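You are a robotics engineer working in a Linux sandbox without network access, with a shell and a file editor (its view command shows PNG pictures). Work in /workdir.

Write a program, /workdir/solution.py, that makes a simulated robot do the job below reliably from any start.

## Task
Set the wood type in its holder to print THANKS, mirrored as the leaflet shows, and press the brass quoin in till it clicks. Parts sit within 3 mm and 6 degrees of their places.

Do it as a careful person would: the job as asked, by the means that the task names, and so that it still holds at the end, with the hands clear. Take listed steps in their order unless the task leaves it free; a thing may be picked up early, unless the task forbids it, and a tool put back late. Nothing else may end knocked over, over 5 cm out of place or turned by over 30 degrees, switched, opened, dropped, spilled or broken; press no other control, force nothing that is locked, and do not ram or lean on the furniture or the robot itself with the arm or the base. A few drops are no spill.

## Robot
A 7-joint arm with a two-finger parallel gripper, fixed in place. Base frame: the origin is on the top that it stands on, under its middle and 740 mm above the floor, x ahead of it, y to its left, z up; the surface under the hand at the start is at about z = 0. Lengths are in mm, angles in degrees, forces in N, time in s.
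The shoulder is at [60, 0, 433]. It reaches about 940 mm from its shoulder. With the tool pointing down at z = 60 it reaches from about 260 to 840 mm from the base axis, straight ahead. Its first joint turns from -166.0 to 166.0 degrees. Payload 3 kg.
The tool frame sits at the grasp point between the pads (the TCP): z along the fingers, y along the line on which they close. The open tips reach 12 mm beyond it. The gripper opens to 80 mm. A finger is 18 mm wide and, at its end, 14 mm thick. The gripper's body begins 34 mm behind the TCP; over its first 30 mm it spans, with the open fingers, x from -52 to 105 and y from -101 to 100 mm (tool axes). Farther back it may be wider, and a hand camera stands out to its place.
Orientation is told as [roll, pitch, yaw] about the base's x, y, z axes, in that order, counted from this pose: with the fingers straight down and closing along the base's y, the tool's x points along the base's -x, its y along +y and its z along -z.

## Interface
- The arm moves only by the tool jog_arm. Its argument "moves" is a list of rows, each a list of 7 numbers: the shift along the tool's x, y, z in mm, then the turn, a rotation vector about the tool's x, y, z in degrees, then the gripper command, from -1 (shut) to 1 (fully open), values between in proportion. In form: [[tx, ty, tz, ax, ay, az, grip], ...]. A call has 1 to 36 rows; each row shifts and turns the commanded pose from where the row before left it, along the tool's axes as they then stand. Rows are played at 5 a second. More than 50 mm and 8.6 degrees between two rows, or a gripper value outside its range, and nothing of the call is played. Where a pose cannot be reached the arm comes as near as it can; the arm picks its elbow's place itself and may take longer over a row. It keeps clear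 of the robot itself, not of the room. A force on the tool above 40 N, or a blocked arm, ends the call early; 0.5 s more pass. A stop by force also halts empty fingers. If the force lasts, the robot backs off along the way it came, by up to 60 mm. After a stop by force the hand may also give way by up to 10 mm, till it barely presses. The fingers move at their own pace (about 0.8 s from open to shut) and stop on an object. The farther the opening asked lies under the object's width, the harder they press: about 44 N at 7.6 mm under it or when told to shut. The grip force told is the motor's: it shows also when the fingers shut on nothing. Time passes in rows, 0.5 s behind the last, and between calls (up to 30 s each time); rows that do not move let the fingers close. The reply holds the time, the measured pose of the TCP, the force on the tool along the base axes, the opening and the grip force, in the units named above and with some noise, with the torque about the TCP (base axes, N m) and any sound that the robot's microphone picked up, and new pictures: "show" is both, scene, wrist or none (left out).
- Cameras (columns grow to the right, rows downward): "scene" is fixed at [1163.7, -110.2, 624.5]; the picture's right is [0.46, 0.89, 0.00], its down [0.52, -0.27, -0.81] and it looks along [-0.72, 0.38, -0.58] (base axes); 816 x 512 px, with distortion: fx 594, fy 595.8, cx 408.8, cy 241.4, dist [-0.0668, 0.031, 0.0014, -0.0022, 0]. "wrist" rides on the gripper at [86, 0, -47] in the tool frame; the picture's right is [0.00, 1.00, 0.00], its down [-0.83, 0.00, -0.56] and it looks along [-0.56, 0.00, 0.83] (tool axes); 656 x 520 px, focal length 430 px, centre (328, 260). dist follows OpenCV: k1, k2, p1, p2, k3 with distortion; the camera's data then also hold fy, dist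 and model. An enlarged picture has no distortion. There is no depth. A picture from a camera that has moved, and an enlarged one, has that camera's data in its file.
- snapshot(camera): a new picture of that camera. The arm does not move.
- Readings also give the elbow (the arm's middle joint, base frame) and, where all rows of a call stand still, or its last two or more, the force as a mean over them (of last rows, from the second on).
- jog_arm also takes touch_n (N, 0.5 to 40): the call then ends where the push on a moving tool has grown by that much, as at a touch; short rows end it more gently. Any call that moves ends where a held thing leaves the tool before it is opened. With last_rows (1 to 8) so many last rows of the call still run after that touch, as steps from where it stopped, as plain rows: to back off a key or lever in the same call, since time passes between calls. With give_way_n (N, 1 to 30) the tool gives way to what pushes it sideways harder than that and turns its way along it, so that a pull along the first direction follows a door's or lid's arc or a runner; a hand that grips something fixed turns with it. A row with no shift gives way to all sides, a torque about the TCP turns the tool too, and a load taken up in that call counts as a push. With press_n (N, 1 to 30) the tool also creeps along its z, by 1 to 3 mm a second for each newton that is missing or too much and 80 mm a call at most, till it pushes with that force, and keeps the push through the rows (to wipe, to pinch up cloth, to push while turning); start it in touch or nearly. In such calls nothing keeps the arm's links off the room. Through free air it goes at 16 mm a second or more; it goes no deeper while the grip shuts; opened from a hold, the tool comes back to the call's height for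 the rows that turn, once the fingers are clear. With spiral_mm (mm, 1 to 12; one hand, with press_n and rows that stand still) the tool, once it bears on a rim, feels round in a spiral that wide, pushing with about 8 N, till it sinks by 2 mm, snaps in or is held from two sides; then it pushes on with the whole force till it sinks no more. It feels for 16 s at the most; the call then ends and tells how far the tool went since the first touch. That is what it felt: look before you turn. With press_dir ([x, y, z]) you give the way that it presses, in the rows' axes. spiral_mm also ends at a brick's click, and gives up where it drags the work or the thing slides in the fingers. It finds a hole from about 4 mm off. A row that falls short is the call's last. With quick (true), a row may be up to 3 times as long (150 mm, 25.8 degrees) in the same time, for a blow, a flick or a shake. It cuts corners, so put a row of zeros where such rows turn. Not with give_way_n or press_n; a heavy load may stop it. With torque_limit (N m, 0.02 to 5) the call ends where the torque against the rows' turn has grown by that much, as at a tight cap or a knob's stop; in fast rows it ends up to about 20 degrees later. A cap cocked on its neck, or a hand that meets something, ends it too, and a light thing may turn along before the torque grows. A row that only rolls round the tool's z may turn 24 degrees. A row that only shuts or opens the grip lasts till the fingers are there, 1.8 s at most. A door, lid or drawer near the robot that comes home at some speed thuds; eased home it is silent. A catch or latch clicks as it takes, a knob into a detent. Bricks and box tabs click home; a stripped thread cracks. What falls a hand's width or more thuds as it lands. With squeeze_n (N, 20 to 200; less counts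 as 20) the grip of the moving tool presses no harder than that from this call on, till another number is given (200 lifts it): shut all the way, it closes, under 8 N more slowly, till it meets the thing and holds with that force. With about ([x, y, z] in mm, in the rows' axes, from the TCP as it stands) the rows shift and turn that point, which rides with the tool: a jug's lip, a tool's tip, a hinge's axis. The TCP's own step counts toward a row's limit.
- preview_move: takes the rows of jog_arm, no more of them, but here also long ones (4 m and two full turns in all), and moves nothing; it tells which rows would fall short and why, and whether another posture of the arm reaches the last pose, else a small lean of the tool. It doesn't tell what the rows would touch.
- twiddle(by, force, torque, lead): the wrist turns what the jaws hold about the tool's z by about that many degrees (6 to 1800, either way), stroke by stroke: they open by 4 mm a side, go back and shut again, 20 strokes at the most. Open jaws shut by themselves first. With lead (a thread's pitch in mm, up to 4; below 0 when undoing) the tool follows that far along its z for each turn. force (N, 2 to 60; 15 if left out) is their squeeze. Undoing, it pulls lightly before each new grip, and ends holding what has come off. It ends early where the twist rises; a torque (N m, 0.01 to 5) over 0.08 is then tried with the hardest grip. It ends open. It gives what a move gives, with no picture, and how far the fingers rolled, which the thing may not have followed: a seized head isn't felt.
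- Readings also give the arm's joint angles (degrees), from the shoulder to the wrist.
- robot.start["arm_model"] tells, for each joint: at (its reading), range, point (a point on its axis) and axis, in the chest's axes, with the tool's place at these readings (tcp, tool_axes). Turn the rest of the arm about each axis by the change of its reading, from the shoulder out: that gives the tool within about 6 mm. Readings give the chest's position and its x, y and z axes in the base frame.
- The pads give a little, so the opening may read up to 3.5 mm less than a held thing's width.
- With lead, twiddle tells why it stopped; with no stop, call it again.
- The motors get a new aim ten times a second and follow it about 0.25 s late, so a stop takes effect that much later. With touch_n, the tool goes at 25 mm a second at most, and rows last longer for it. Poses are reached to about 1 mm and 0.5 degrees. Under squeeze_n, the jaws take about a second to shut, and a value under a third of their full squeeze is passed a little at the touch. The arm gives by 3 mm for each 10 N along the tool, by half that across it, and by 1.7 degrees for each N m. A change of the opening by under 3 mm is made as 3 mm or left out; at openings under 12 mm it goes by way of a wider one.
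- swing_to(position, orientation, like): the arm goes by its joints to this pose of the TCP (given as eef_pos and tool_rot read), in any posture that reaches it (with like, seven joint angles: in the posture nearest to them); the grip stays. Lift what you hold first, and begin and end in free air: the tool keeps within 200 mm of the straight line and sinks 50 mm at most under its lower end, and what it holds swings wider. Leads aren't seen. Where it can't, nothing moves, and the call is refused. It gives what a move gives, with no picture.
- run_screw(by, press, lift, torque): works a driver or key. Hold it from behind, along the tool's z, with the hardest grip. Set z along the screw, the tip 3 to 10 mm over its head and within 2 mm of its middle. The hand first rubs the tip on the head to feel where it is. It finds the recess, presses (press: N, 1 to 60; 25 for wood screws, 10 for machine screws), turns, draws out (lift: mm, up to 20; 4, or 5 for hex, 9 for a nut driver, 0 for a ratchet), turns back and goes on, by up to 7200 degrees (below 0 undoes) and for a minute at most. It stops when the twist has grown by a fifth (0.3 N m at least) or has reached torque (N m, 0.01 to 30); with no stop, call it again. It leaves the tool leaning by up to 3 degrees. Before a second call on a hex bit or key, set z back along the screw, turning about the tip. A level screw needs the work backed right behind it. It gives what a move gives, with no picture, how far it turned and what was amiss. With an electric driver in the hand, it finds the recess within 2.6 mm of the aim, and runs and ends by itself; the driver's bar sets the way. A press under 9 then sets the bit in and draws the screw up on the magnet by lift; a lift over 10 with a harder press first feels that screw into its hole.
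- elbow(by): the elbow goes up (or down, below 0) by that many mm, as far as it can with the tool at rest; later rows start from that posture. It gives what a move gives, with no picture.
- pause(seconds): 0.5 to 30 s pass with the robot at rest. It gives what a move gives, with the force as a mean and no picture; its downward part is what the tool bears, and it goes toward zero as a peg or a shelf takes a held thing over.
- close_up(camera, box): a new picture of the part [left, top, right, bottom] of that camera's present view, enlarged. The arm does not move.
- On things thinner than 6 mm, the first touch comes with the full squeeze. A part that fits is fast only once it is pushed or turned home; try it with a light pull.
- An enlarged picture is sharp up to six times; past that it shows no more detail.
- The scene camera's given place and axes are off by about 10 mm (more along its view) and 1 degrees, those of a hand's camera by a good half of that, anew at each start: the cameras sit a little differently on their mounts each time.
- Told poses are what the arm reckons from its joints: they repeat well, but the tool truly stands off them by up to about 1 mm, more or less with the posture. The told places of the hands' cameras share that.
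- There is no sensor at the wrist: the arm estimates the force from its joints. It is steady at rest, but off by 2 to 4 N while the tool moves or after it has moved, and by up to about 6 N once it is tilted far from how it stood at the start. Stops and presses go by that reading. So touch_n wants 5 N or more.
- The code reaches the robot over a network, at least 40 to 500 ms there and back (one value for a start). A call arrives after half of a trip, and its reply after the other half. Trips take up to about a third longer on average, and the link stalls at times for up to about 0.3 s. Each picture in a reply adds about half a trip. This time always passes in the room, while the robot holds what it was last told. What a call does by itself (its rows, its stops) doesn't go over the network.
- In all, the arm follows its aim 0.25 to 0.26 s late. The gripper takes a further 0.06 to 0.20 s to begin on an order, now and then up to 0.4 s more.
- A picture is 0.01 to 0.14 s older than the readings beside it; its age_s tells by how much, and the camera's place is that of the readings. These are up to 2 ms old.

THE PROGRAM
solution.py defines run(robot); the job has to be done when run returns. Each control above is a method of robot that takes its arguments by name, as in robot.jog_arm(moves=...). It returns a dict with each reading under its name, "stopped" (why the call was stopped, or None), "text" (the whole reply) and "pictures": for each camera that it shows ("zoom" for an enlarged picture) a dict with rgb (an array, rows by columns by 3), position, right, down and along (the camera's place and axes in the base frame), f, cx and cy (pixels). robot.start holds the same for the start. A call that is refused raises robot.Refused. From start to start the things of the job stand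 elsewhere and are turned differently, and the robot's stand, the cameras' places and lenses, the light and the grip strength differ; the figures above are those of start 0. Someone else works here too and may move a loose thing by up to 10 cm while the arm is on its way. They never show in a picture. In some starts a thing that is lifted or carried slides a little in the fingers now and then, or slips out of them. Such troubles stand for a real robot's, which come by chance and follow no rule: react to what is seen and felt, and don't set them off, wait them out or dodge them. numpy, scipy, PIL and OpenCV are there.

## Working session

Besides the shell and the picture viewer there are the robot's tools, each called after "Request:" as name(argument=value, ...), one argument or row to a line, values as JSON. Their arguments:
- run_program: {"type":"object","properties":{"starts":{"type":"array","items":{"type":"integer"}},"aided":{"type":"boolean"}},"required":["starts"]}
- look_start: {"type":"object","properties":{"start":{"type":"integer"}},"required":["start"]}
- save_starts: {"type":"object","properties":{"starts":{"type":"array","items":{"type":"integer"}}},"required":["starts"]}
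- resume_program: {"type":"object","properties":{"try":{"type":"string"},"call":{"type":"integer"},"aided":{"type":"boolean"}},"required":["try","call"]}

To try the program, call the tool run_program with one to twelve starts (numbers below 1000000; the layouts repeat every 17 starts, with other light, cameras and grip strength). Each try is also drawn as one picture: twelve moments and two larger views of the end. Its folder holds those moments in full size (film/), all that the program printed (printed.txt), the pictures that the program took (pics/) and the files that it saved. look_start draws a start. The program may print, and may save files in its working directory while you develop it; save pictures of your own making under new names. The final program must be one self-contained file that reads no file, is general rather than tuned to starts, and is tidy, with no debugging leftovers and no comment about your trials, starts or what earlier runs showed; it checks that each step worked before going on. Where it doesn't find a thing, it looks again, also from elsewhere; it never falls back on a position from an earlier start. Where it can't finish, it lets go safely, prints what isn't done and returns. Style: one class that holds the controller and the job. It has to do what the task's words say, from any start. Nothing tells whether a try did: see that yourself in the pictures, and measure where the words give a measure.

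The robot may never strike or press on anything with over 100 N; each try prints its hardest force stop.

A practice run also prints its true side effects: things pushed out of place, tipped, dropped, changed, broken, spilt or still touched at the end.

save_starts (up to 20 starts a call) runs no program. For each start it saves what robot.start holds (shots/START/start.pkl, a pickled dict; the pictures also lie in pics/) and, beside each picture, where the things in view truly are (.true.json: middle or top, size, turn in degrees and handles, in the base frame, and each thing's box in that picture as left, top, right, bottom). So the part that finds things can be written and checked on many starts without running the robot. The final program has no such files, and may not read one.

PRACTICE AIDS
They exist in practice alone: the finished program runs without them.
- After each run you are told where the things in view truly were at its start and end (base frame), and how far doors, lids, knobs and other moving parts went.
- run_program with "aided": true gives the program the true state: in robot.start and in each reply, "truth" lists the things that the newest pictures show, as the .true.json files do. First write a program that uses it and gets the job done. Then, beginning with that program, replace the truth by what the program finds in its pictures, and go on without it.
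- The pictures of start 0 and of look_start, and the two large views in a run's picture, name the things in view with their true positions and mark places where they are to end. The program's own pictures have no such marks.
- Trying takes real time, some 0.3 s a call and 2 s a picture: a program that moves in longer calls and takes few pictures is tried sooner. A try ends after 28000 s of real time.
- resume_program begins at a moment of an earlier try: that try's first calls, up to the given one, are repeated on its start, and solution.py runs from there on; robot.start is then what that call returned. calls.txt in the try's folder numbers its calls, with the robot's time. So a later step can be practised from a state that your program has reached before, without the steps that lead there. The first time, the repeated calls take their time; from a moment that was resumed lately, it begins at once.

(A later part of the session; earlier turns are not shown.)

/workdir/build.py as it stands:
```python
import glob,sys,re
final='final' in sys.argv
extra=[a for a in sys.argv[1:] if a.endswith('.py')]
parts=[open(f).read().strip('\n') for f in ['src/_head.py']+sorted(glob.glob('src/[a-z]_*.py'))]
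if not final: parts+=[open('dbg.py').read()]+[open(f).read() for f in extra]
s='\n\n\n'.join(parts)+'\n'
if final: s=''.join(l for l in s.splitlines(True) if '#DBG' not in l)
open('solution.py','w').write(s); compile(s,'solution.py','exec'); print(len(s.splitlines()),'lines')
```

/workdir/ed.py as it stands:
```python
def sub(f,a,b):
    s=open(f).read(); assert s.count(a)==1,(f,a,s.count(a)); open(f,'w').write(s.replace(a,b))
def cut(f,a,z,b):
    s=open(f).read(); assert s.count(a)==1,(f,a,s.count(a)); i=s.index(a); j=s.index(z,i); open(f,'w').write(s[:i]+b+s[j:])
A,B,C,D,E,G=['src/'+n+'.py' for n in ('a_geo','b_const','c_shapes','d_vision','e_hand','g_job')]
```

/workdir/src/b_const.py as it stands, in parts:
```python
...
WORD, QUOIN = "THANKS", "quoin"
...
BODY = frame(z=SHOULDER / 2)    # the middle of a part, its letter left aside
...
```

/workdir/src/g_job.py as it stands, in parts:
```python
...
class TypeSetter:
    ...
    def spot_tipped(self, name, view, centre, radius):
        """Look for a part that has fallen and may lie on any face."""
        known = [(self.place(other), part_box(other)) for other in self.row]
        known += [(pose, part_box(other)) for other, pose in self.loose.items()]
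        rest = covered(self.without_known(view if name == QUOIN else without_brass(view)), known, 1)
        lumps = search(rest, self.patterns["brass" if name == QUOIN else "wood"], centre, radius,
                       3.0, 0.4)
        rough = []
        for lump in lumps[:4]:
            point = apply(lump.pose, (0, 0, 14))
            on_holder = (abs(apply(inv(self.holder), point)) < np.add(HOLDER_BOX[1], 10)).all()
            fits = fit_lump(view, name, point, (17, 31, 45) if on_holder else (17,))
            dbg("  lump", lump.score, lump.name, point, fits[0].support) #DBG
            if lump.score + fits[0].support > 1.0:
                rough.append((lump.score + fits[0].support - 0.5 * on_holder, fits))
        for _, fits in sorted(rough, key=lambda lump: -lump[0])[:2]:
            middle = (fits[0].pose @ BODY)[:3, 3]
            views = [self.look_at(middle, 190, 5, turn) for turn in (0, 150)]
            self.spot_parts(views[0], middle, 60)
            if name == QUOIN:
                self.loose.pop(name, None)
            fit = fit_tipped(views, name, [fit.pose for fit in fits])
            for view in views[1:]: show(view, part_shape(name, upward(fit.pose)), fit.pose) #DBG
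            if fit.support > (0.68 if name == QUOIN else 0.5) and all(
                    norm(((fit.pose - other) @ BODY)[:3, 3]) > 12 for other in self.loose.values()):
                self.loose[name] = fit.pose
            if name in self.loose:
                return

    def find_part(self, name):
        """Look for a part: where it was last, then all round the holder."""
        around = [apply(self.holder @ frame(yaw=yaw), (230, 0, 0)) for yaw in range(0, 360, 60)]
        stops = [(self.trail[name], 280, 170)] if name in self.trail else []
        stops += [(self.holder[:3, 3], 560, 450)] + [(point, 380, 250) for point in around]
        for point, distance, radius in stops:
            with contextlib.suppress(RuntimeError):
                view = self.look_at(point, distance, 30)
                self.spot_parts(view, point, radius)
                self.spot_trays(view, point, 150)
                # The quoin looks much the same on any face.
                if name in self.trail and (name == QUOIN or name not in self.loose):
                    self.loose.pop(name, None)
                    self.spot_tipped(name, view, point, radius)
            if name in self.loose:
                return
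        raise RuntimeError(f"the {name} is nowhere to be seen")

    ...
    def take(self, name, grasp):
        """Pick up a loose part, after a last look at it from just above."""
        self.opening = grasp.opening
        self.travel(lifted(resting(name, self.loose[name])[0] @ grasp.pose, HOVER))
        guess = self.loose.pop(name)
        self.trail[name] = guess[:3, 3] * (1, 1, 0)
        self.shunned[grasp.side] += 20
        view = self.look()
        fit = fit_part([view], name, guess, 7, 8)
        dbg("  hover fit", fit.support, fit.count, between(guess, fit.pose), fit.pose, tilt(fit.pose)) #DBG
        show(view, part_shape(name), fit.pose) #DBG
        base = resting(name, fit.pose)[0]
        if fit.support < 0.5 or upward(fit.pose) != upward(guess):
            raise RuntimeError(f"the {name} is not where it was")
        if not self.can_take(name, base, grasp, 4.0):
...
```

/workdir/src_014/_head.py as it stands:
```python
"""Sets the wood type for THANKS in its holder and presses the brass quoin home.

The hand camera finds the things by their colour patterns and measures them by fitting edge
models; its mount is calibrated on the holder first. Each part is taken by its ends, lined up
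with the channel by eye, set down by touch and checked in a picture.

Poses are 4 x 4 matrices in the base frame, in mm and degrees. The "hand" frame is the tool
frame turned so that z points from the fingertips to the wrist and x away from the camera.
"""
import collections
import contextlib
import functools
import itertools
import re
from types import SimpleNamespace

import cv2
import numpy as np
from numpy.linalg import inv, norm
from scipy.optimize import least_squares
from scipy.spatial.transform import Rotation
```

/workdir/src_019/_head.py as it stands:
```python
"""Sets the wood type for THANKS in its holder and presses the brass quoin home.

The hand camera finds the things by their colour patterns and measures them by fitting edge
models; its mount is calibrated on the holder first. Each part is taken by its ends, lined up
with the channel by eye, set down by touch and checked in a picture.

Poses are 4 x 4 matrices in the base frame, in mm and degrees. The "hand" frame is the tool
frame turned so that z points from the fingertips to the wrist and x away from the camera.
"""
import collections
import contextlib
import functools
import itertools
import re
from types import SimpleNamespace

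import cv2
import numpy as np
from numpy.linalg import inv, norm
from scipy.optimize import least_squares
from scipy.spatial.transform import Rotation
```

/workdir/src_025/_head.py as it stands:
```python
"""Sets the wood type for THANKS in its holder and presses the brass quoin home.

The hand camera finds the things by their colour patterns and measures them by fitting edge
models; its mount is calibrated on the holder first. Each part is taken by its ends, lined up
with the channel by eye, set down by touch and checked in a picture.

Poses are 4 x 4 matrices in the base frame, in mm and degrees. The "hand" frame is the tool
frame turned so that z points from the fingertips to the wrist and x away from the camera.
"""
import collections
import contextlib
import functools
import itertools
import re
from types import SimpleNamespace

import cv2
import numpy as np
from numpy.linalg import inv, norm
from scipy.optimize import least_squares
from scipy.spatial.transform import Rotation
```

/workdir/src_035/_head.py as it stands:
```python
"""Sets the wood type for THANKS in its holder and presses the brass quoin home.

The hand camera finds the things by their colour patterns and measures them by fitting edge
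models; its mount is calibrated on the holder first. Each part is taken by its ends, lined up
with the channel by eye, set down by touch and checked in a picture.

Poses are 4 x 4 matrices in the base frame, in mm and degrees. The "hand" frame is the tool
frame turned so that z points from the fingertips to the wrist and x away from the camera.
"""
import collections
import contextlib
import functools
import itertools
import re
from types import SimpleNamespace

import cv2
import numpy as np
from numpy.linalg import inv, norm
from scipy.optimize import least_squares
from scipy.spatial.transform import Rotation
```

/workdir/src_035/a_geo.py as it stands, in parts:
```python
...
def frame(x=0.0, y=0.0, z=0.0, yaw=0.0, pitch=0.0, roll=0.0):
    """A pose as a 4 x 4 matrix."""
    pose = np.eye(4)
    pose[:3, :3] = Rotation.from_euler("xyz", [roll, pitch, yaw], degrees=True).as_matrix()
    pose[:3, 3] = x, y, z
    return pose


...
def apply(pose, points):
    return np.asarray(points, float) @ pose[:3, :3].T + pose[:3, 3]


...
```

View /workdir/look.png

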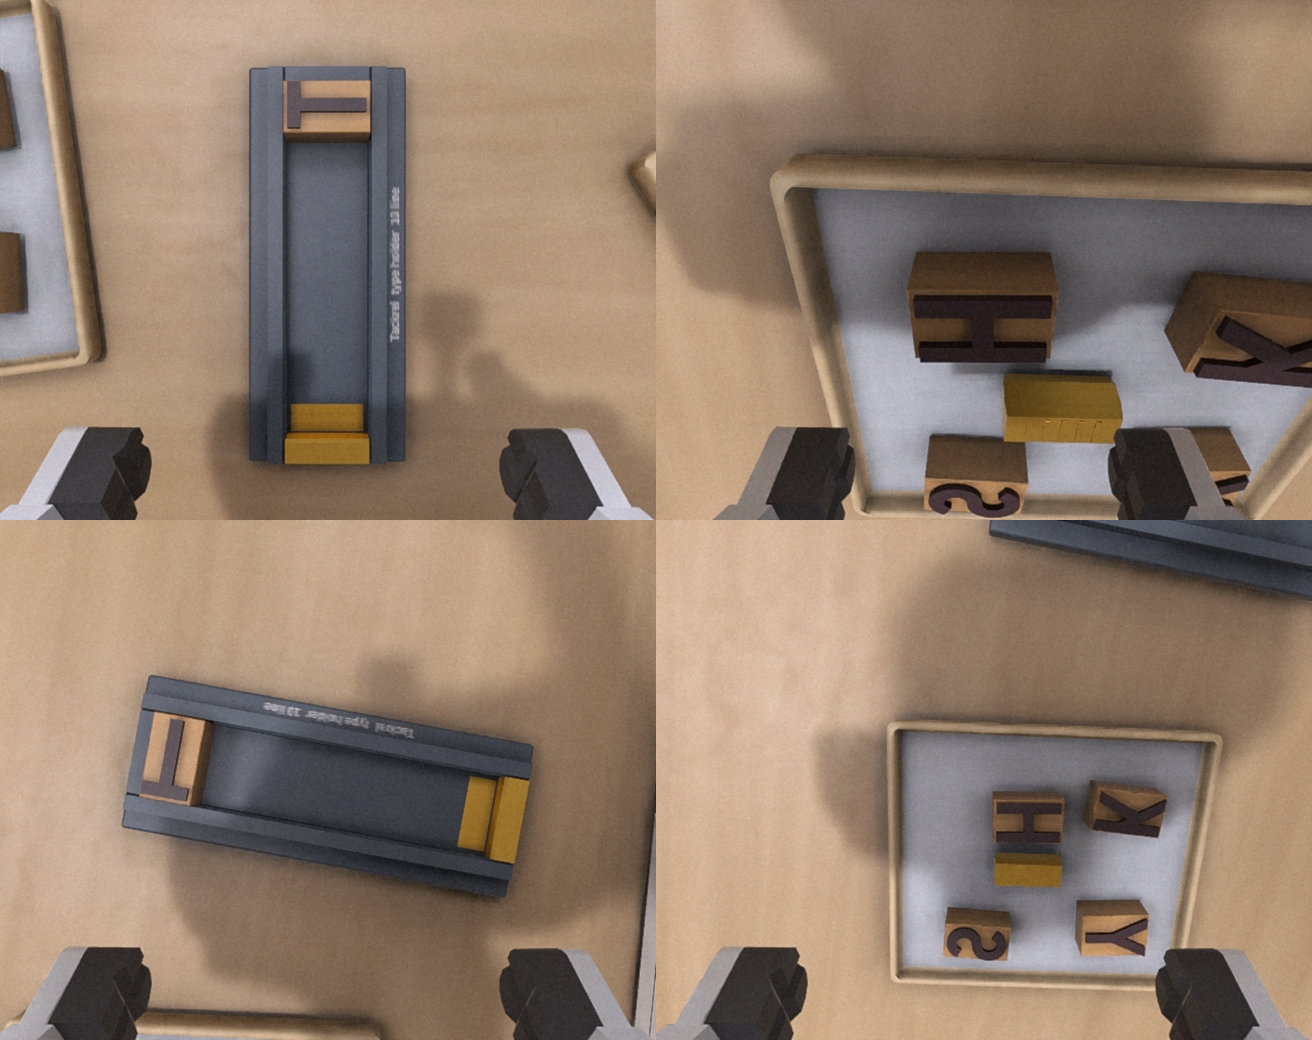

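```bash
cd /workdir && grep -n "trail" src/g_job.py && python3 - <<'E'
from ed import *
sub(G,'''            if name in self.loose:
                return
        raise RuntimeError(f"the {name} is nowhere to be seen")
''','''            if name in self.loose:
                # A grasp that has failed may be tried again once the part has moved.
                if norm((self.loose[name] @ BODY)[:2, 3] - stops[0][0][:2]) > 12:
                    self.shunned.clear()
                return
        raise RuntimeError(f"the {name} is nowhere to be seen")
''')
sub(G,'''        self.trail[name] = guess[:3, 3] * (1, 1, 0)
''','''        self.trail[name] = (guess @ BODY)[:3, 3] * (1, 1, 0)
''')
E
python3 build.py stress.py; cat stress.py
```

```text
22:        self.trail = {}     # where each part was last known to be
177:            self.trail[name] = self.hand[:3, 3] * (1, 1, 0)
347:        stops = [(self.trail[name], 280, 170)] if name in self.trail else []
355:                if name in self.trail and (name == QUOIN or name not in self.loose):
419:                    self.trail[name] = place[:3, 3]
517:        self.trail[name] = part[:3, 3] * (1, 1, 0)
535:        self.trail[name] = guess[:3, 3] * (1, 1, 0)
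568:        self.trail[held.name] = (self.hand @ held.pose)[:3, 3] * (1, 1, 0)
1545 lines
import random
class Stress(TypeSetter):
    def deliver(self):
        name=self.held.name
        if not hasattr(self,'todo'):
            self.rnd=random.Random(int(abs(self.robot.start['eef_pos'][0])*10)); self.todo=self.rnd.sample(list(WORD),2)+[QUOIN]
        if name in self.todo and self.held.tries==2:
            self.todo.remove(name); r=self.rnd
            mode=r.choice(['tray','early','early','way','holder'])
            a=self.hand; puts=self.puts(name,self.held.pose,2.0)
            if puts:
                b=lifted(puts[0],HOVER+5); k={'tray':0,'way':r.uniform(.3,.85),'holder':r.uniform(.88,1),'early':min(1,r.uniform(30,130)/norm((a-b)[:3,3]))}[mode]
                for _ in range(8):
                    g=frame(*(a[:3,3]*(1-k)+b[:3,3]*k+(r.uniform(-12,12),r.uniform(-12,12),0)),heading(b if k>.5 else a)+r.uniform(-15,15),r.uniform(10,45),r.uniform(-8,8))
                    try: self.travel(g); break
                    except RuntimeError: pass
                dbg('STRESS drop',name,mode,self.stance(self.hand)); print('drop',name,mode)
                h,self.held=self.held,None; self.set_fingers(70); self.held=h; self.reply['grip_width']=0; self.check_hold()
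        super().deliver()
def run(robot):
    Stress(robot).run()
```

```bash
cd /workdir && python3 - <<'E'
from ed import *
sub(G,'''        around = [apply(self.holder @ frame(yaw=yaw), (230, 0, 0)) for yaw in range(0, 360, 60)]
        stops = [(self.trail[name], 280, 170)] if name in self.trail else []
''','''        last = self.trail.get(name)
        around = [apply(self.holder @ frame(yaw=yaw), (230, 0, 0)) for yaw in range(0, 360, 60)]
        stops = [] if last is None else [(last, 280, 170)]
''')
sub(G,'''                if name in self.trail and (name == QUOIN or name not in self.loose):''','''                if last is not None and (name == QUOIN or name not in self.loose):''')
sub(G,'''                if norm((self.loose[name] @ BODY)[:2, 3] - stops[0][0][:2]) > 12:''','''                if last is not None and norm((self.loose[name] @ BODY)[:2, 3] - last[:2]) > 12:''')
E
python3 build.py
```

```text
1522 lines
```

Request:
run_program(
  starts=[6808,6809,6810,6811,6812,6814,6815,6816,6800],
)

```text
start 6808: the program ran to its end; ended at 304 s after 230 calls; force stops 0; side effects: none; picture: runs/045_start6808/film.png
truly, at the start (base frame, mm): iron type holder middle [494.0, 231.0, 11.0], turned -87.0 degrees; letter t block middle [214.0, 276.0, 18.0], turned -2.0 degrees; letter h block middle [651.0, 271.0, 18.0], turned 0.0 degrees; letter a block middle [227.0, 360.0, 18.0], turned -13.0 degrees; letter n block middle [153.0, 372.0, 18.0], turned -3.0 degrees; letter k block middle [660.0, 358.0, 18.0], turned -7.0 degrees; letter s block middle [747.0, 268.0, 18.0], turned -5.0 degrees; brass quoin middle [700.0, 299.0, 17.0], turned -2.0 degrees; wood type leaflet middle [436.0, 560.0, 133.0], turned 1.0 degrees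; wood type tray middle [185.0, 323.0, 8.0], turned -7.0 degrees; letter e block middle [141.0, 288.0, 18.0], turned -10.0 degrees
truly, at the end (base frame, mm): iron type holder middle [494.0, 231.0, 11.0], turned -87.0 degrees; letter t block middle [499.0, 154.0, 24.0], turned -87.0 degrees; letter h block middle [497.0, 180.0, 24.0], turned -87.0 degrees; letter a block middle [495.0, 209.0, 24.0], turned -87.0 degrees; letter n block middle [493.0, 238.0, 24.0], turned -87.0 degrees; letter k block middle [492.0, 265.0, 24.0], turned -87.0 degrees; letter s block middle [490.0, 290.0, 24.0], turned -87.0 degrees; brass quoin middle [489.0, 312.0, 23.0], turned -87.0 degrees; quoin tray middle [701.0, 311.0, 8.0], turned -2.0 degrees; wood type leaflet middle [436.0, 560.0, 133.0], turned 1.0 degrees; letter y block middle [742.0, 356.0, 18.0], turned 1.0 degrees; wood type tray middle [185.0, 323.0, 8.0], turned -7.0 degrees; letter e block middle [141.0, 288.0, 18.0], turned -10.0 degrees
THANKS is set and the quoin has clicked.

start 6809: the program ran to its end; ended at 395 s after 252 calls; force stops 0; side effects: none; picture: runs/045_start6809/film.png
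truly, at the start (base frame, mm): iron type holder middle [503.0, 341.0, 11.0], turned -66.0 degrees; letter t block middle [604.0, 532.0, 18.0], turned -127.0 degrees; letter h block middle [354.0, 248.0, 18.0], turned -141.0 degrees; letter a block middle [666.0, 474.0, 18.0], turned -138.0 degrees; letter n block middle [718.0, 526.0, 18.0], turned -128.0 degrees; letter k block middle [402.0, 174.0, 18.0], turned -148.0 degrees; letter s block middle [278.0, 190.0, 18.0], turned -146.0 degrees; brass quoin middle [334.0, 195.0, 17.0], turned -143.0 degrees; wood type leaflet middle [708.0, 200.0, 133.0], turned -130.0 degrees; quoin tray middle [342.0, 185.0, 8.0], turned -143.0 degrees; letter y block middle [337.0, 124.0, 18.0], turned -140.0 degrees; wood type tray middle [659.0, 529.0, 8.0], turned -132.0 degrees; letter e block middle [656.0, 585.0, 18.0], turned -135.0 degrees
truly, at the end (base frame, mm): iron type holder middle [503.0, 341.0, 11.0], turned -66.0 degrees; letter t block middle [535.0, 271.0, 24.0], turned -66.0 degrees; letter h block middle [524.0, 295.0, 24.0], turned -66.0 degrees; letter a block middle [513.0, 321.0, 24.0], turned -66.0 degrees; letter n block middle [501.0, 347.0, 24.0], turned 114.0 degrees; letter k block middle [489.0, 372.0, 24.0], turned -66.0 degrees; letter s block middle [479.0, 395.0, 24.0], turned -66.0 degrees; brass quoin middle [470.0, 415.0, 23.0], turned -66.0 degrees; wood type tray middle [659.0, 529.0, 8.0], turned -132.0 degrees; quoin tray middle [342.0, 185.0, 8.0], turned -143.0 degrees; wood type leaflet middle [708.0, 200.0, 133.0], turned -130.0 degrees; letter e block middle [656.0, 585.0, 18.0], turned -135.0 degrees; letter y block middle [337.0, 124.0, 18.0], turned -140.0 degrees
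Setback: the A is not in the fingers any more.
THANKS is set and the quoin has clicked.

start 6810: the program ran to its end; ended at 334 s after 228 calls; force stops 0; side effects: none; picture: runs/045_start6810/film.png
truly, at the start (base frame, mm): iron type holder middle [522.0, 288.0, 11.0], turned 150.0 degrees; letter t block middle [306.0, 240.0, 18.0], turned 37.0 degrees; letter h block middle [748.0, 213.0, 18.0], turned 7.0 degrees; letter a block middle [263.0, 313.0, 18.0], turned 26.0 degrees; letter n block middle [199.0, 276.0, 18.0], turned 36.0 degrees; letter k block middle [747.0, 300.0, 18.0], turned 0.0 degrees; letter s block middle [844.0, 220.0, 18.0], turned 2.0 degrees; brass quoin middle [793.0, 246.0, 17.0], turned 5.0 degrees; wood type leaflet middle [493.0, 513.0, 133.0], turned 0.0 degrees; wood type tray middle [255.0, 258.0, 8.0], turned 32.0 degrees; letter e block middle [242.0, 203.0, 18.0], turned 29.0 degrees
truly, at the end (base frame, mm): iron type holder middle [522.0, 288.0, 11.0], turned 150.0 degrees; letter t block middle [456.0, 327.0, 24.0], turned 150.0 degrees; letter h block middle [478.0, 313.0, 24.0], turned -30.0 degrees; letter a block middle [503.0, 299.0, 24.0], turned 150.0 degrees; letter n block middle [528.0, 284.0, 24.0], turned -30.0 degrees; letter k block middle [551.0, 271.0, 24.0], turned 150.0 degrees; letter s block middle [573.0, 258.0, 24.0], turned -30.0 degrees; brass quoin middle [592.0, 247.0, 23.0], turned 150.0 degrees; wood type leaflet middle [493.0, 513.0, 133.0], turned 0.0 degrees; wood type tray middle [255.0, 258.0, 8.0], turned 32.0 degrees; letter e block middle [242.0, 203.0, 18.0], turned 29.0 degrees; quoin tray middle [792.0, 258.0, 8.0], turned 5.0 degrees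; letter y block middle [829.0, 308.0, 18.0], turned 8.0 degrees
THANKS is set and the quoin has clicked.

start 6811: the program ran to its end; ended at 319 s after 232 calls; force stops 1, the hardest at 40 N; side effects: none; picture: runs/045_start6811/film.png
truly, at the start (base frame, mm): iron type holder middle [478.0, 299.0, 11.0], turned -95.0 degrees; letter t block middle [278.0, 183.0, 18.0], turned -28.0 degrees; letter h block middle [690.0, 245.0, 18.0], turned 1.0 degrees; letter a block middle [325.0, 254.0, 18.0], turned -39.0 degrees; letter n block middle [265.0, 296.0, 18.0], turned -29.0 degrees; letter k block middle [698.0, 332.0, 18.0], turned -6.0 degrees; letter s block middle [786.0, 243.0, 18.0], turned -4.0 degrees; brass quoin middle [739.0, 274.0, 17.0], turned -1.0 degrees; wood type tray middle [272.0, 238.0, 8.0], turned -33.0 degrees; letter e block middle [217.0, 226.0, 18.0], turned -36.0 degrees; wood type leaflet middle [505.0, 534.0, 133.0], turned -3.0 degrees
truly, at the end (base frame, mm): iron type holder middle [478.0, 299.0, 11.0], turned -95.0 degrees; letter t block middle [471.0, 223.0, 24.0], turned -95.0 degrees; letter h block middle [473.0, 249.0, 24.0], turned 85.0 degrees; letter a block middle [476.0, 277.0, 24.0], turned -95.0 degrees; letter n block middle [479.0, 306.0, 24.0], turned -95.0 degrees; letter k block middle [481.0, 333.0, 24.0], turned -95.0 degrees; letter s block middle [483.0, 359.0, 24.0], turned 85.0 degrees; brass quoin middle [486.0, 380.0, 23.0], turned 85.0 degrees; wood type leaflet middle [505.0, 534.0, 133.0], turned -3.0 degrees; wood type tray middle [272.0, 238.0, 8.0], turned -33.0 degrees; quoin tray middle [739.0, 286.0, 8.0], turned -1.0 degrees; letter e block middle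 [217.0, 226.0, 18.0], turned -36.0 degrees; letter y block middle [780.0, 331.0, 18.0], turned 2.0 degrees
THANKS is set and the quoin has clicked.

start 6812: the program ran to its end; ended at 332 s after 236 calls; force stops 0; side effects: none; picture: runs/045_start6812/film.png
truly, at the start (base frame, mm): iron type holder middle [429.0, -155.0, 11.0], turned -116.0 degrees; letter t block middle [261.0, -51.0, 18.0], turned -44.0 degrees; letter h block middle [551.0, -338.0, 18.0], turned -47.0 degrees; letter a block middle [327.0, 3.0, 18.0], turned -55.0 degrees; letter n block middle [281.0, 61.0, 18.0], turned -45.0 degrees; letter k block middle [621.0, -286.0, 18.0], turned -54.0 degrees; letter s block middle [614.0, -411.0, 18.0], turned -52.0 degrees; brass quoin middle [605.0, -355.0, 17.0], turned -49.0 degrees; wood type leaflet middle [594.0, 122.0, 133.0], turned -42.0 degrees; wood type tray middle [271.0, 3.0, 8.0], turned -49.0 degrees; letter e block middle [215.0, 7.0, 18.0], turned -52.0 degrees; quoin tray middle [615.0, -347.0, 8.0], turned -49.0 degrees; letter y block middle [676.0, -347.0, 18.0], turned -46.0 degrees
truly, at the end (base frame, mm): iron type holder middle [429.0, -155.0, 11.0], turned -116.0 degrees; letter t block middle [395.0, -225.0, 24.0], turned -116.0 degrees; letter h block middle [407.0, -201.0, 24.0], turned -116.0 degrees; letter a block middle [420.0, -176.0, 24.0], turned -116.0 degrees; letter n block middle [432.0, -149.0, 24.0], turned -116.0 degrees; letter k block middle [444.0, -125.0, 24.0], turned -116.0 degrees; letter s block middle [455.0, -102.0, 24.0], turned -116.0 degrees; brass quoin middle [464.0, -82.0, 23.0], turned -115.0 degrees; wood type tray middle [271.0, 3.0, 8.0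], turned -49.0 degrees; wood type leaflet middle [594.0, 122.0, 133.0], turned -42.0 degrees; letter e block middle [215.0, 7.0, 18.0], turned -52.0 degrees; quoin tray middle [615.0, -347.0, 8.0], turned -49.0 degrees; letter y block middle [676.0, -347.0, 18.0], turned -46.0 degrees
THANKS is set and the quoin has clicked.

start 6814: the program ran to its end; ended at 343 s after 265 calls; force stops 0; side effects: none; picture: runs/045_start6814/film.png
truly, at the start (base frame, mm): iron type holder middle [515.0, 221.0, 11.0], turned -9.0 degrees; letter t block middle [656.0, 422.0, 18.0], turned -104.0 degrees; letter h block middle [331.0, 109.0, 18.0], turned -124.0 degrees; letter a block middle [736.0, 393.0, 18.0], turned -115.0 degrees; letter n block middle [762.0, 462.0, 18.0], turned -105.0 degrees; letter k block middle [397.0, 53.0, 18.0], turned -131.0 degrees; letter s block middle [274.0, 32.0, 18.0], turned -129.0 degrees; brass quoin middle [327.0, 53.0, 17.0], turned -126.0 degrees; letter y block middle [350.0, -14.0, 18.0], turned -123.0 degrees; wood type leaflet middle [709.0, 34.0, 133.0], turned -137.0 degrees; quoin tray middle [336.0, 46.0, 8.0], turned -126.0 degrees; roller handle middle [197.0, -142.0, 25.0], turned -135.0 degrees
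truly, at the end (base frame, mm): iron type holder middle [515.0, 220.0, 11.0], turned -9.0 degrees; letter t block middle [591.0, 209.0, 24.0], turned -9.0 degrees; letter h block middle [566.0, 213.0, 24.0], turned 171.0 degrees; letter a block middle [537.0, 217.0, 24.0], turned -9.0 degrees; letter n block middle [509.0, 221.0, 24.0], turned -9.0 degrees; letter k block middle [482.0, 225.0, 24.0], turned -9.0 degrees; letter s block middle [457.0, 229.0, 24.0], turned 171.0 degrees; brass quoin middle [435.0, 233.0, 23.0], turned 172.0 degrees; wood type leaflet middle [709.0, 34.0, 133.0], turned -137.0 degrees; wood type tray middle [707.0, 440.0, 8.0], turned -109.0 degrees; quoin tray middle [336.0, 46.0, 8.0], turned -126.0 degrees; letter e block middle [682.0, 491.0, 18.0], turned -112.0 degrees; letter y block middle [350.0, -14.0, 18.0], turned -123.0 degrees
Setback: the N is not where it was.
THANKS is set and the quoin has clicked.

start 6815: the program ran to its end; ended at 322 s after 228 calls; force stops 0; side effects: none; picture: runs/045_start6815/film.png
truly, at the start (base frame, mm): iron type holder middle [540.0, -176.0, 11.0], turned -126.0 degrees; letter t block middle [344.0, -73.0, 18.0], turned -13.0 degrees; letter h block middle [628.0, -339.0, 18.0], turned -36.0 degrees; letter a block middle [372.0, 7.0, 18.0], turned -24.0 degrees; letter n block middle [302.0, 33.0, 18.0], turned -14.0 degrees; letter k block middle [686.0, -274.0, 18.0], turned -43.0 degrees; letter s block middle [703.0, -398.0, 18.0], turned -41.0 degrees; brass quoin middle [684.0, -345.0, 17.0], turned -38.0 degrees; wood type leaflet middle [708.0, 43.0, 133.0], turned -53.0 degrees; wood type tray middle [325.0, -22.0, 8.0], turned -18.0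 degrees; letter e block middle [274.0, -47.0, 18.0], turned -21.0 degrees
truly, at the end (base frame, mm): iron type holder middle [540.0, -176.0, 11.0], turned -126.0 degrees; letter t block middle [494.0, -238.0, 24.0], turned -126.0 degrees; letter h block middle [510.0, -217.0, 24.0], turned -126.0 degrees; letter a block middle [526.0, -194.0, 24.0], turned -126.0 degrees; letter n block middle [543.0, -170.0, 24.0], turned 54.0 degrees; letter k block middle [559.0, -148.0, 24.0], turned -126.0 degrees; letter s block middle [574.0, -128.0, 24.0], turned -126.0 degrees; brass quoin middle [587.0, -111.0, 23.0], turned -126.0 degrees; wood type leaflet middle [708.0, 43.0, 133.0], turned -53.0 degrees; quoin tray middle [691.0, -336.0, 8.0], turned -38.0 degrees; letter y block middle [751.0, -324.0, 18.0], turned -35.0 degrees; wood type tray middle [325.0, -22.0, 8.0], turned -18.0 degrees; letter e block middle [274.0, -47.0, 18.0], turned -21.0 degrees
THANKS is set and the quoin has clicked.

start 6816: the program ran to its end; ended at 362 s after 229 calls; force stops 0; side effects: none; picture: runs/045_start6816/film.png
truly, at the start (base frame, mm): iron type holder middle [564.0, 268.0, 11.0], turned -87.0 degrees; letter t block middle [275.0, 221.0, 18.0], turned -17.0 degrees; letter h block middle [696.0, 280.0, 18.0], turned -8.0 degrees; letter a block middle [309.0, 299.0, 18.0], turned -28.0 degrees; letter n block middle [241.0, 330.0, 18.0], turned -18.0 degrees; letter k block middle [717.0, 364.0, 18.0], turned -15.0 degrees; letter s block middle [790.0, 263.0, 18.0], turned -13.0 degrees; brass quoin middle [748.0, 301.0, 17.0], turned -10.0 degrees; wood type tray middle [260.0, 274.0, 8.0], turned -22.0 degrees; letter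 e block middle [208.0, 252.0, 18.0], turned -25.0 degrees; wood type leaflet middle [503.0, 554.0, 133.0], turned -1.0 degrees
truly, at the end (base frame, mm): iron type holder middle [564.0, 268.0, 11.0], turned -87.0 degrees; letter t block middle [567.0, 191.0, 24.0], turned -87.0 degrees; letter h block middle [566.0, 217.0, 24.0], turned -87.0 degrees; letter a block middle [565.0, 245.0, 24.0], turned -87.0 degrees; letter n block middle [564.0, 274.0, 24.0], turned -87.0 degrees; letter k block middle [562.0, 301.0, 24.0], turned -87.0 degrees; letter s block middle [561.0, 327.0, 24.0], turned -87.0 degrees; brass quoin middle [560.0, 349.0, 23.0], turned -87.0 degrees; quoin tray middle [751.0, 313.0, 8.0], turned -10.0 degrees; wood type leaflet middle [503.0, 554.0, 133.0], turned -1.0 degrees; letter y block middle [798.0, 351.0, 18.0], turned -7.0 degrees; wood type tray middle [260.0, 274.0, 8.0], turned -22.0 degrees; letter e block middle [208.0, 252.0, 18.0], turned -25.0 degrees
THANKS is set and the quoin has clicked.

start 6800: the program ran to its end; ended at 383 s after 233 calls; force stops 0; side effects: none; picture: runs/045_start6800/film.png
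truly, at the start (base frame, mm): iron type holder middle [533.0, 275.0, 11.0], turned -90.0 degrees; letter t block middle [291.0, 242.0, 18.0], turned 36.0 degrees; letter h block middle [718.0, 191.0, 18.0], turned 10.0 degrees; letter a block middle [249.0, 316.0, 18.0], turned 25.0 degrees; letter n block middle [184.0, 280.0, 18.0], turned 35.0 degrees; letter k block middle [712.0, 279.0, 18.0], turned 3.0 degrees; letter s block middle [813.0, 204.0, 18.0], turned 5.0 degrees; brass quoin middle [762.0, 228.0, 17.0], turned 8.0 degrees; wood type tray middle [240.0, 261.0, 8.0], turned 31.0 degrees; letter e block middle [226.0, 206.0, 18.0], turned 28.0 degrees; wood type leaflet middle [496.0, 550.0, 133.0], turned 5.0 degrees
truly, at the end (base frame, mm): iron type holder middle [533.0, 275.0, 11.0], turned -90.0 degrees; letter t block middle [532.0, 198.0, 24.0], turned -90.0 degrees; letter h block middle [533.0, 224.0, 24.0], turned 90.0 degrees; letter a block middle [533.0, 253.0, 24.0], turned -90.0 degrees; letter n block middle [533.0, 282.0, 24.0], turned -91.0 degrees; letter k block middle [533.0, 309.0, 24.0], turned -90.0 degrees; letter s block middle [533.0, 335.0, 24.0], turned -90.0 degrees; brass quoin middle [534.0, 356.0, 23.0], turned 90.0 degrees; wood type leaflet middle [496.0, 550.0, 133.0], turned 5.0 degrees; quoin tray middle [760.0, 239.0, 8.0], turned 8.0 degrees; letter y block middle [794.0, 290.0, 18.0], turned 11.0 degrees; wood type tray middle [240.0, 261.0, 8.0], turned 31.0 degrees; letter e block middle [226.0, 206.0, 18.0], turned 28.0 degrees
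THANKS is set and the quoin has clicked.
```

```bash
cd /workdir && python3 build.py stress.py
```

```text
1546 lines
```

Request:
run_program(
  starts=[863,856,857,864,862,865],
)

```text
start 863: the program ran to its end; ended at 405 s after 294 calls; force stops 0; side effects: none; picture: runs/046_start863/film.png
truly, at the start (base frame, mm): iron type holder middle [547.0, -204.0, 11.0], turned -176.0 degrees; letter t block middle [281.0, -103.0, 18.0], turned -48.0 degrees; letter h block middle [668.0, -351.0, 18.0], turned -57.0 degrees; letter a block middle [349.0, -53.0, 18.0], turned -59.0 degrees; letter n block middle [307.0, 7.0, 18.0], turned -49.0 degrees; letter k block middle [746.0, -312.0, 18.0], turned -64.0 degrees; letter s block middle [717.0, -434.0, 18.0], turned -62.0 degrees; brass quoin middle [718.0, -377.0, 17.0], turned -59.0 degrees; wood type tray middle [294.0, -50.0, 8.0], turned -53.0 degrees; letter e block middle [238.0, -43.0, 18.0], turned -56.0 degrees; quoin tray middle [729.0, -371.0, 8.0], turned -59.0 degrees
truly, at the end (base frame, mm): iron type holder middle [547.0, -204.0, 11.0], turned -176.0 degrees; letter t block middle [470.0, -209.0, 24.0], turned -176.0 degrees; letter h block middle [496.0, -207.0, 24.0], turned 4.0 degrees; letter a block middle [525.0, -205.0, 24.0], turned -176.0 degrees; letter n block middle [553.0, -203.0, 24.0], turned 4.0 degrees; letter k block middle [581.0, -202.0, 24.0], turned -176.0 degrees; letter s block middle [606.0, -200.0, 24.0], turned -176.0 degrees; brass quoin middle [628.0, -199.0, 23.0], turned 4.0 degrees; wood type leaflet middle [733.0, -6.0, 133.0], turned -46.0 degrees; quoin tray middle [729.0, -371.0, 8.0], turned -59.0 degrees; letter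 y block middle [789.0, -382.0, 18.0], turned -56.0 degrees; wood type tray middle [294.0, -50.0, 8.0], turned -53.0 degrees; letter e block middle [238.0, -43.0, 18.0], turned -56.0 degrees
drop T tray
Setback: the T is not in the fingers any more.
drop N early
Setback: the N is not in the fingers any more.
drop quoin tray
Setback: the quoin is not in the fingers any more.
THANKS is set and the quoin has clicked.

start 856: the program ran to its end; ended at 1217 s after 1037 calls; force stops 0; side effects: none; picture: runs/046_start856/film.png
truly, at the start (base frame, mm): iron type holder middle [512.0, 268.0, 11.0], turned -69.0 degrees; letter t block middle [336.0, 257.0, 18.0], turned 27.0 degrees; letter h block middle [685.0, 201.0, 18.0], turned 11.0 degrees; letter a block middle [307.0, 336.0, 18.0], turned 16.0 degrees; letter n block middle [237.0, 312.0, 18.0], turned 26.0 degrees; letter k block middle [677.0, 288.0, 18.0], turned 4.0 degrees; letter s block middle [779.0, 216.0, 18.0], turned 6.0 degrees; brass quoin middle [727.0, 238.0, 17.0], turned 9.0 degrees; letter e block middle [266.0, 232.0, 18.0], turned 19.0 degrees; wood type tray middle [289.0, 284.0, 8.0], turned 22.0 degrees; wood type leaflet middle [479.0, 540.0, 133.0], turned 1.0 degrees
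truly, at the end (base frame, mm): iron type holder middle [512.0, 268.0, 11.0], turned -69.0 degrees; letter t block middle [539.0, 197.0, 24.0], turned -69.0 degrees; letter h block middle [530.0, 221.0, 24.0], turned 111.0 degrees; letter a block middle [520.0, 248.0, 24.0], turned -69.0 degrees; letter n block middle [509.0, 275.0, 24.0], turned 111.0 degrees; letter k block middle [500.0, 300.0, 24.0], turned -69.0 degrees; letter s block middle [490.0, 324.0, 24.0], turned -69.0 degrees; brass quoin middle [483.0, 344.0, 23.0], turned 111.0 degrees; wood type leaflet middle [479.0, 540.0, 133.0], turned 1.0 degrees; wood type tray middle [289.0, 284.0, 8.0], turned 22.0 degrees; letter e block middle [266.0, 232.0, 18.0], turned 19.0 degrees; quoin tray middle [725.0, 250.0, 8.0], turned 9.0 degrees; letter y block middle [757.0, 302.0, 18.0], turned 12.0 degrees
drop H way
Setback: the H is not in the fingers any more.
drop S way
Setback: the S is not in the fingers any more.
Setback: the quoin is not in the fingers any more.
drop quoin early
Setback: the quoin is not in the fingers any more.
Setback: the quoin is nowhere to be seen.
Setback: the quoin is nowhere to be seen.
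Setback: the quoin is nowhere to be seen.
Setback: the quoin is nowhere to be seen.
THANKS is set and the quoin has clicked.

start 857: the program ran to its end; ended at 756 s after 428 calls; force stops 0; side effects: none; picture: runs/046_start857/film.png
truly, at the start (base frame, mm): iron type holder middle [597.0, -159.0, 11.0], turned -150.0 degrees; letter t block middle [338.0, -75.0, 18.0], turned -32.0 degrees; letter h block middle [668.0, -368.0, 18.0], turned -43.0 degrees; letter a block middle [391.0, -8.0, 18.0], turned -43.0 degrees; letter n block middle [333.0, 39.0, 18.0], turned -33.0 degrees; letter k block middle [734.0, -311.0, 18.0], turned -50.0 degrees; letter s block middle [736.0, -436.0, 18.0], turned -48.0 degrees; brass quoin middle [723.0, -381.0, 17.0], turned -45.0 degrees; wood type leaflet middle [742.0, 49.0, 133.0], turned -43.0 degrees
truly, at the end (base frame, mm): iron type holder middle [597.0, -159.0, 11.0], turned -150.0 degrees; letter t block middle [531.0, -198.0, 24.0], turned -150.0 degrees; letter h block middle [553.0, -185.0, 24.0], turned 30.0 degrees; letter a block middle [578.0, -170.0, 24.0], turned -150.0 degrees; letter n block middle [603.0, -156.0, 24.0], turned 30.0 degrees; letter k block middle [627.0, -142.0, 24.0], turned -150.0 degrees; letter s block middle [650.0, -129.0, 24.0], turned 30.0 degrees; brass quoin middle [668.0, -119.0, 23.0], turned 30.0 degrees; wood type leaflet middle [742.0, 49.0, 133.0], turned -43.0 degrees; quoin tray middle [732.0, -373.0, 8.0], turned -45.0 degrees; letter y block middle [793.0, -369.0, 18.0], turned -42.0 degrees; wood type tray middle [337.0, -20.0, 8.0], turned -37.0 degrees; letter e block middle [281.0, -28.0, 18.0], turned -40.0 degrees
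drop A early
Setback: the A is not in the fingers any more.
drop S early
Setback: the S is not in the fingers any more.
drop quoin holder
Setback: the quoin is not in the fingers any more.
THANKS is set and the quoin has clicked.

start 864: the program crashed; ended at 452 s after 335 calls; force stops 0; side effects: none; picture: runs/046_start864/film.png
truly, at the start (base frame, mm): iron type holder middle [515.0, 220.0, 11.0], turned -9.0 degrees; letter t block middle [656.0, 422.0, 18.0], turned -104.0 degrees; letter h block middle [331.0, 109.0, 18.0], turned -124.0 degrees; letter a block middle [736.0, 393.0, 18.0], turned -115.0 degrees; letter n block middle [762.0, 462.0, 18.0], turned -105.0 degrees; letter k block middle [397.0, 53.0, 18.0], turned -131.0 degrees; letter s block middle [274.0, 32.0, 18.0], turned -129.0 degrees; brass quoin middle [327.0, 53.0, 17.0], turned -126.0 degrees; letter e block middle [683.0, 491.0, 18.0], turned -112.0 degrees; wood type tray middle [708.0, 440.0, 8.0], turned -109.0 degrees; quoin tray middle [336.0, 46.0, 8.0], turned -126.0 degrees; wood type leaflet middle [709.0, 33.0, 133.0], turned -137.0 degrees; letter y block middle [350.0, -14.0, 18.0], turned -123.0 degrees
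truly, at the end (base frame, mm): iron type holder middle [515.0, 220.0, 11.0], turned -9.0 degrees; letter t block middle [591.0, 209.0, 24.0], turned -9.0 degrees; letter h block middle [566.0, 213.0, 24.0], turned 171.0 degrees; letter a block middle [537.0, 217.0, 24.0], turned -9.0 degrees; letter n block middle [509.0, 221.0, 24.0], turned 171.0 degrees; letter k block middle [476.0, 145.0, 21.0], turned 128.0 degrees; letter s block middle [274.0, 32.0, 18.0], turned -129.0 degrees; quoin tray middle [336.0, 46.0, 8.0], turned -126.0 degrees; wood type leaflet middle [709.0, 33.0, 133.0], turned -137.0 degrees; wood type tray middle [708.0, 440.0, 8.0], turned -109.0 degrees; letter e block middle [683.0, 491.0, 18.0], turned -112.0 degrees
drop T tray
Setback: the T is not in the fingers any more.
Setback: the T is not where it was.
Setback: the N is not in the fingers any more.
drop K early
Traceback (most recent call last):
  File "solution.py", line 1545, in run
    Stress(robot).run()
    ~~~~~~~~~~~~~~~~~^^
  File "solution.py", line 1481, in run
    if self.step():
       ~~~~~~~~~^^
  File "solution.py", line 1450, in step
    self.deliver()
    ~~~~~~~~~~~~^^
  File "solution.py", line 1543, in deliver
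    super().deliver()
    ~~~~~~~~~~~~~~~^^
  File "solution.py", line 1388, in deliver
    puts = self.puts(self.held.name, self.held.pose, 2.0) if self.held.tries > 0 else []
                                                             ^^^^^^^^^^^^^^^
AttributeError: 'NoneType' object has no attribute 'tries'

start 862: the program ran to its end; ended at 544 s after 365 calls; force stops 0; side effects: none; picture: runs/046_start862/film.png
truly, at the start (base frame, mm): iron type holder middle [429.0, -155.0, 11.0], turned -116.0 degrees; letter t block middle [261.0, -51.0, 18.0], turned -44.0 degrees; letter h block middle [551.0, -338.0, 18.0], turned -47.0 degrees; letter a block middle [327.0, 3.0, 18.0], turned -55.0 degrees; letter n block middle [281.0, 61.0, 18.0], turned -45.0 degrees; letter k block middle [621.0, -286.0, 18.0], turned -54.0 degrees; letter s block middle [614.0, -411.0, 18.0], turned -52.0 degrees; brass quoin middle [605.0, -355.0, 17.0], turned -49.0 degrees; wood type tray middle [271.0, 3.0, 8.0], turned -49.0 degrees; quoin tray middle [615.0, -347.0, 8.0], turned -49.0 degrees; letter e block middle [215.0, 7.0, 18.0], turned -52.0 degrees; letter y block middle [676.0, -347.0, 18.0], turned -46.0 degrees
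truly, at the end (base frame, mm): iron type holder middle [429.0, -155.0, 11.0], turned -116.0 degrees; letter t block middle [395.0, -225.0, 24.0], turned -116.0 degrees; letter h block middle [407.0, -201.0, 24.0], turned -116.0 degrees; letter a block middle [419.0, -175.0, 24.0], turned -116.0 degrees; letter n block middle [432.0, -149.0, 24.0], turned -116.0 degrees; letter k block middle [444.0, -125.0, 24.0], turned -116.0 degrees; letter s block middle [455.0, -102.0, 24.0], turned -115.0 degrees; brass quoin middle [464.0, -82.0, 23.0], turned -115.0 degrees; wood type tray middle [271.0, 3.0, 8.0], turned -49.0 degrees; wood type leaflet middle [594.0, 122.0, 133.0], turned -42.0 degrees; letter e block middle [215.0, 7.0, 18.0], turned -52.0 degrees; quoin tray middle [615.0, -347.0, 8.0], turned -49.0 degrees; letter y block middle [675.0, -347.0, 18.0], turned -46.0 degrees
drop H early
Setback: the H is not in the fingers any more.
drop S way
Setback: the S is not in the fingers any more.
drop quoin tray
Setback: the quoin is not in the fingers any more.
THANKS is set and the quoin has clicked.

start 865: the program ran to its end; ended at 781 s after 469 calls; force stops 0; side effects: none; picture: runs/046_start865/film.png
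truly, at the start (base frame, mm): iron type holder middle [540.0, -176.0, 11.0], turned -126.0 degrees; letter t block middle [344.0, -73.0, 18.0], turned -13.0 degrees; letter h block middle [628.0, -339.0, 18.0], turned -36.0 degrees; letter n block middle [302.0, 33.0, 18.0], turned -14.0 degrees; letter k block middle [686.0, -274.0, 18.0], turned -43.0 degrees; letter s block middle [703.0, -398.0, 18.0], turned -41.0 degrees; brass quoin middle [684.0, -345.0, 17.0], turned -38.0 degrees; quoin tray middle [691.0, -336.0, 8.0], turned -38.0 degrees; letter e block middle [274.0, -47.0, 18.0], turned -21.0 degrees; wood type tray middle [325.0, -22.0, 8.0], turned -18.0 degrees; letter y block middle [751.0, -324.0, 18.0], turned -35.0 degrees; wood type leaflet middle [708.0, 43.0, 133.0], turned -53.0 degrees
truly, at the end (base frame, mm): iron type holder middle [540.0, -176.0, 11.0], turned -126.0 degrees; letter t block middle [494.0, -238.0, 24.0], turned -126.0 degrees; letter h block middle [510.0, -217.0, 24.0], turned -126.0 degrees; letter a block middle [526.0, -194.0, 24.0], turned -126.0 degrees; letter n block middle [543.0, -171.0, 24.0], turned 54.0 degrees; letter k block middle [559.0, -148.0, 24.0], turned -126.0 degrees; letter s block middle [574.0, -128.0, 24.0], turned -126.0 degrees; brass quoin middle [587.0, -111.0, 23.0], turned 54.0 degrees; wood type leaflet middle [708.0, 43.0, 133.0], turned -53.0 degrees; quoin tray middle [691.0, -336.0, 8.0], turned -38.0 degrees; letter y block middle [751.0, -324.0, 18.0], turned -35.0 degrees; wood type tray middle [325.0, -22.0, 8.0], turned -18.0 degrees; letter e block middle [274.0, -47.0, 18.0], turned -21.0 degrees
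drop H holder
Setback: the H is not in the fingers any more.
drop A holder
Setback: the A is not in the fingers any more.
drop quoin early
Setback: the quoin is not in the fingers any more.
THANKS is set and the quoin has clicked.
```

```bash
cd /workdir && grep -v "^      \." runs/046_start856/log.txt | grep -v "row \|holder\|tray\|  part [A-Z]\|preview" | awk '/STRESS drop quoin/{f=1} f' | cut -c1-150 | awk 'NR<34 || /SETBACK|plan|untwist|hover/' | head -70
```

```text
722s p59 STRESS drop quoin early [541.4 158.0 74.5 -4.7 40.9 3.5]
724s p59 SETBACK the quoin is not in the fingers any more
734s p61   part quoin 0.96 0.78 <549.9 99.1 20.3 y20.3> 22.37
734s p61   lump 1.00 lying [546.1 96.7 17.0] 0.83
750s p63   part quoin 0.88 0.66 <540.8 92.5 1.5 y15.5> 23.64
750s p63     option 126.27 0.98 <546.6 93.6 7.6 y33.3> [-1.0 0.0 0.0] 0.41
750s p63     option 125.65 0.98 <546.6 93.6 7.6 y-147.8> [1.0 -0.0 0.0] 0.39
750s p63     option 74.83 0.75 <548.2 94.1 7.9 y-162.2> [-1.0 -0.0 0.0] 0.09
750s p63     option 74.82 0.75 <548.2 94.1 7.9 y20.5> [1.0 -0.0 0.0] 0.09
750s p63     option 39.41 0.57 <548.3 94.1 7.1 y17.8> [0.0 0.0 1.0] 30.93
750s p63 plan quoin 0 36.80 1 [4.6 -0.0 19.9 180.0 -15.0] pick [551.4 95.2 19.5 198.1] put [551.4 95.2 19.5 198.1]
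765s p64   hover fit 0.98 105 [-0.2 -0.0 -0.2 0.1 0.5 -0.1] <536.9 90.5 7.7 y178.6> 90.13
769s p64   at pick [0.4 -0.3 0.0 0.1 0.0 0.3]
772s p64 set down quoin [521.1 92.7 31.1 180.0 55.0 0.0] 10.16
800s p66   part quoin 0.93 0.98 <526.7 92.2 1.4 y-0.2> 0.02
800s p66   lump 0.94 lying [525.9 91.6 17.0] 0.98
818s p68   part quoin 0.95 0.97 <528.3 91.2 5.1 y-0.1> 0.01
818s p68   lump 0.98 lying [526.8 91.0 17.0] 0.97
852s p71   lump 0.70 on end [469.1 350.6 17.0] 0.57
867s p72 SETBACK the quoin is nowhere to be seen
884s p74   part quoin 0.93 1.00 <526.7 91.9 1.6 y-0.2> 0.02
884s p74   lump 0.94 lying [525.9 91.6 17.0] 1.00
904s p76   part quoin 0.95 0.97 <528.0 91.2 4.3 y0.4> 0.03
904s p76   lump 0.98 lying [526.9 91.1 17.0] 0.97
938s p79   lump 0.71 lying [473.7 350.8 17.0] 0.60
951s p80 SETBACK the quoin is nowhere to be seen
968s p82   part quoin 0.93 0.93 <526.9 92.0 0.9 y-0.2> 0.01
968s p82   lump 0.94 lying [527.4 93.1 17.0] 0.93
987s p84   part quoin 0.95 0.97 <527.7 91.6 3.3 y-0.1> 0.04
987s p84   lump 0.98 lying [526.9 91.1 17.0] 0.97
1020s p87   lump 0.70 on end [469.2 350.7 17.0] 0.57
1034s p88 SETBACK the quoin is nowhere to be seen
1051s p90   part quoin 0.93 0.97 <526.6 92.2 0.3 y-0.2> 0.05
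1119s p96 SETBACK the quoin is nowhere to be seen
1119s p96 untwist
1162s p100 plan quoin 0 14.30 2 [3.5 0.0 22.5 360.0 0.0] pick [522.9 91.8 22.5 179.9] put [480.5 346.6 34.4 111.0]
1171s p101   hover fit 0.99 105 [0.3 -0.0 -0.3 0.1 0.2 -0.1] <526.1 91.9 -0.2 y179.9> 0.12
```

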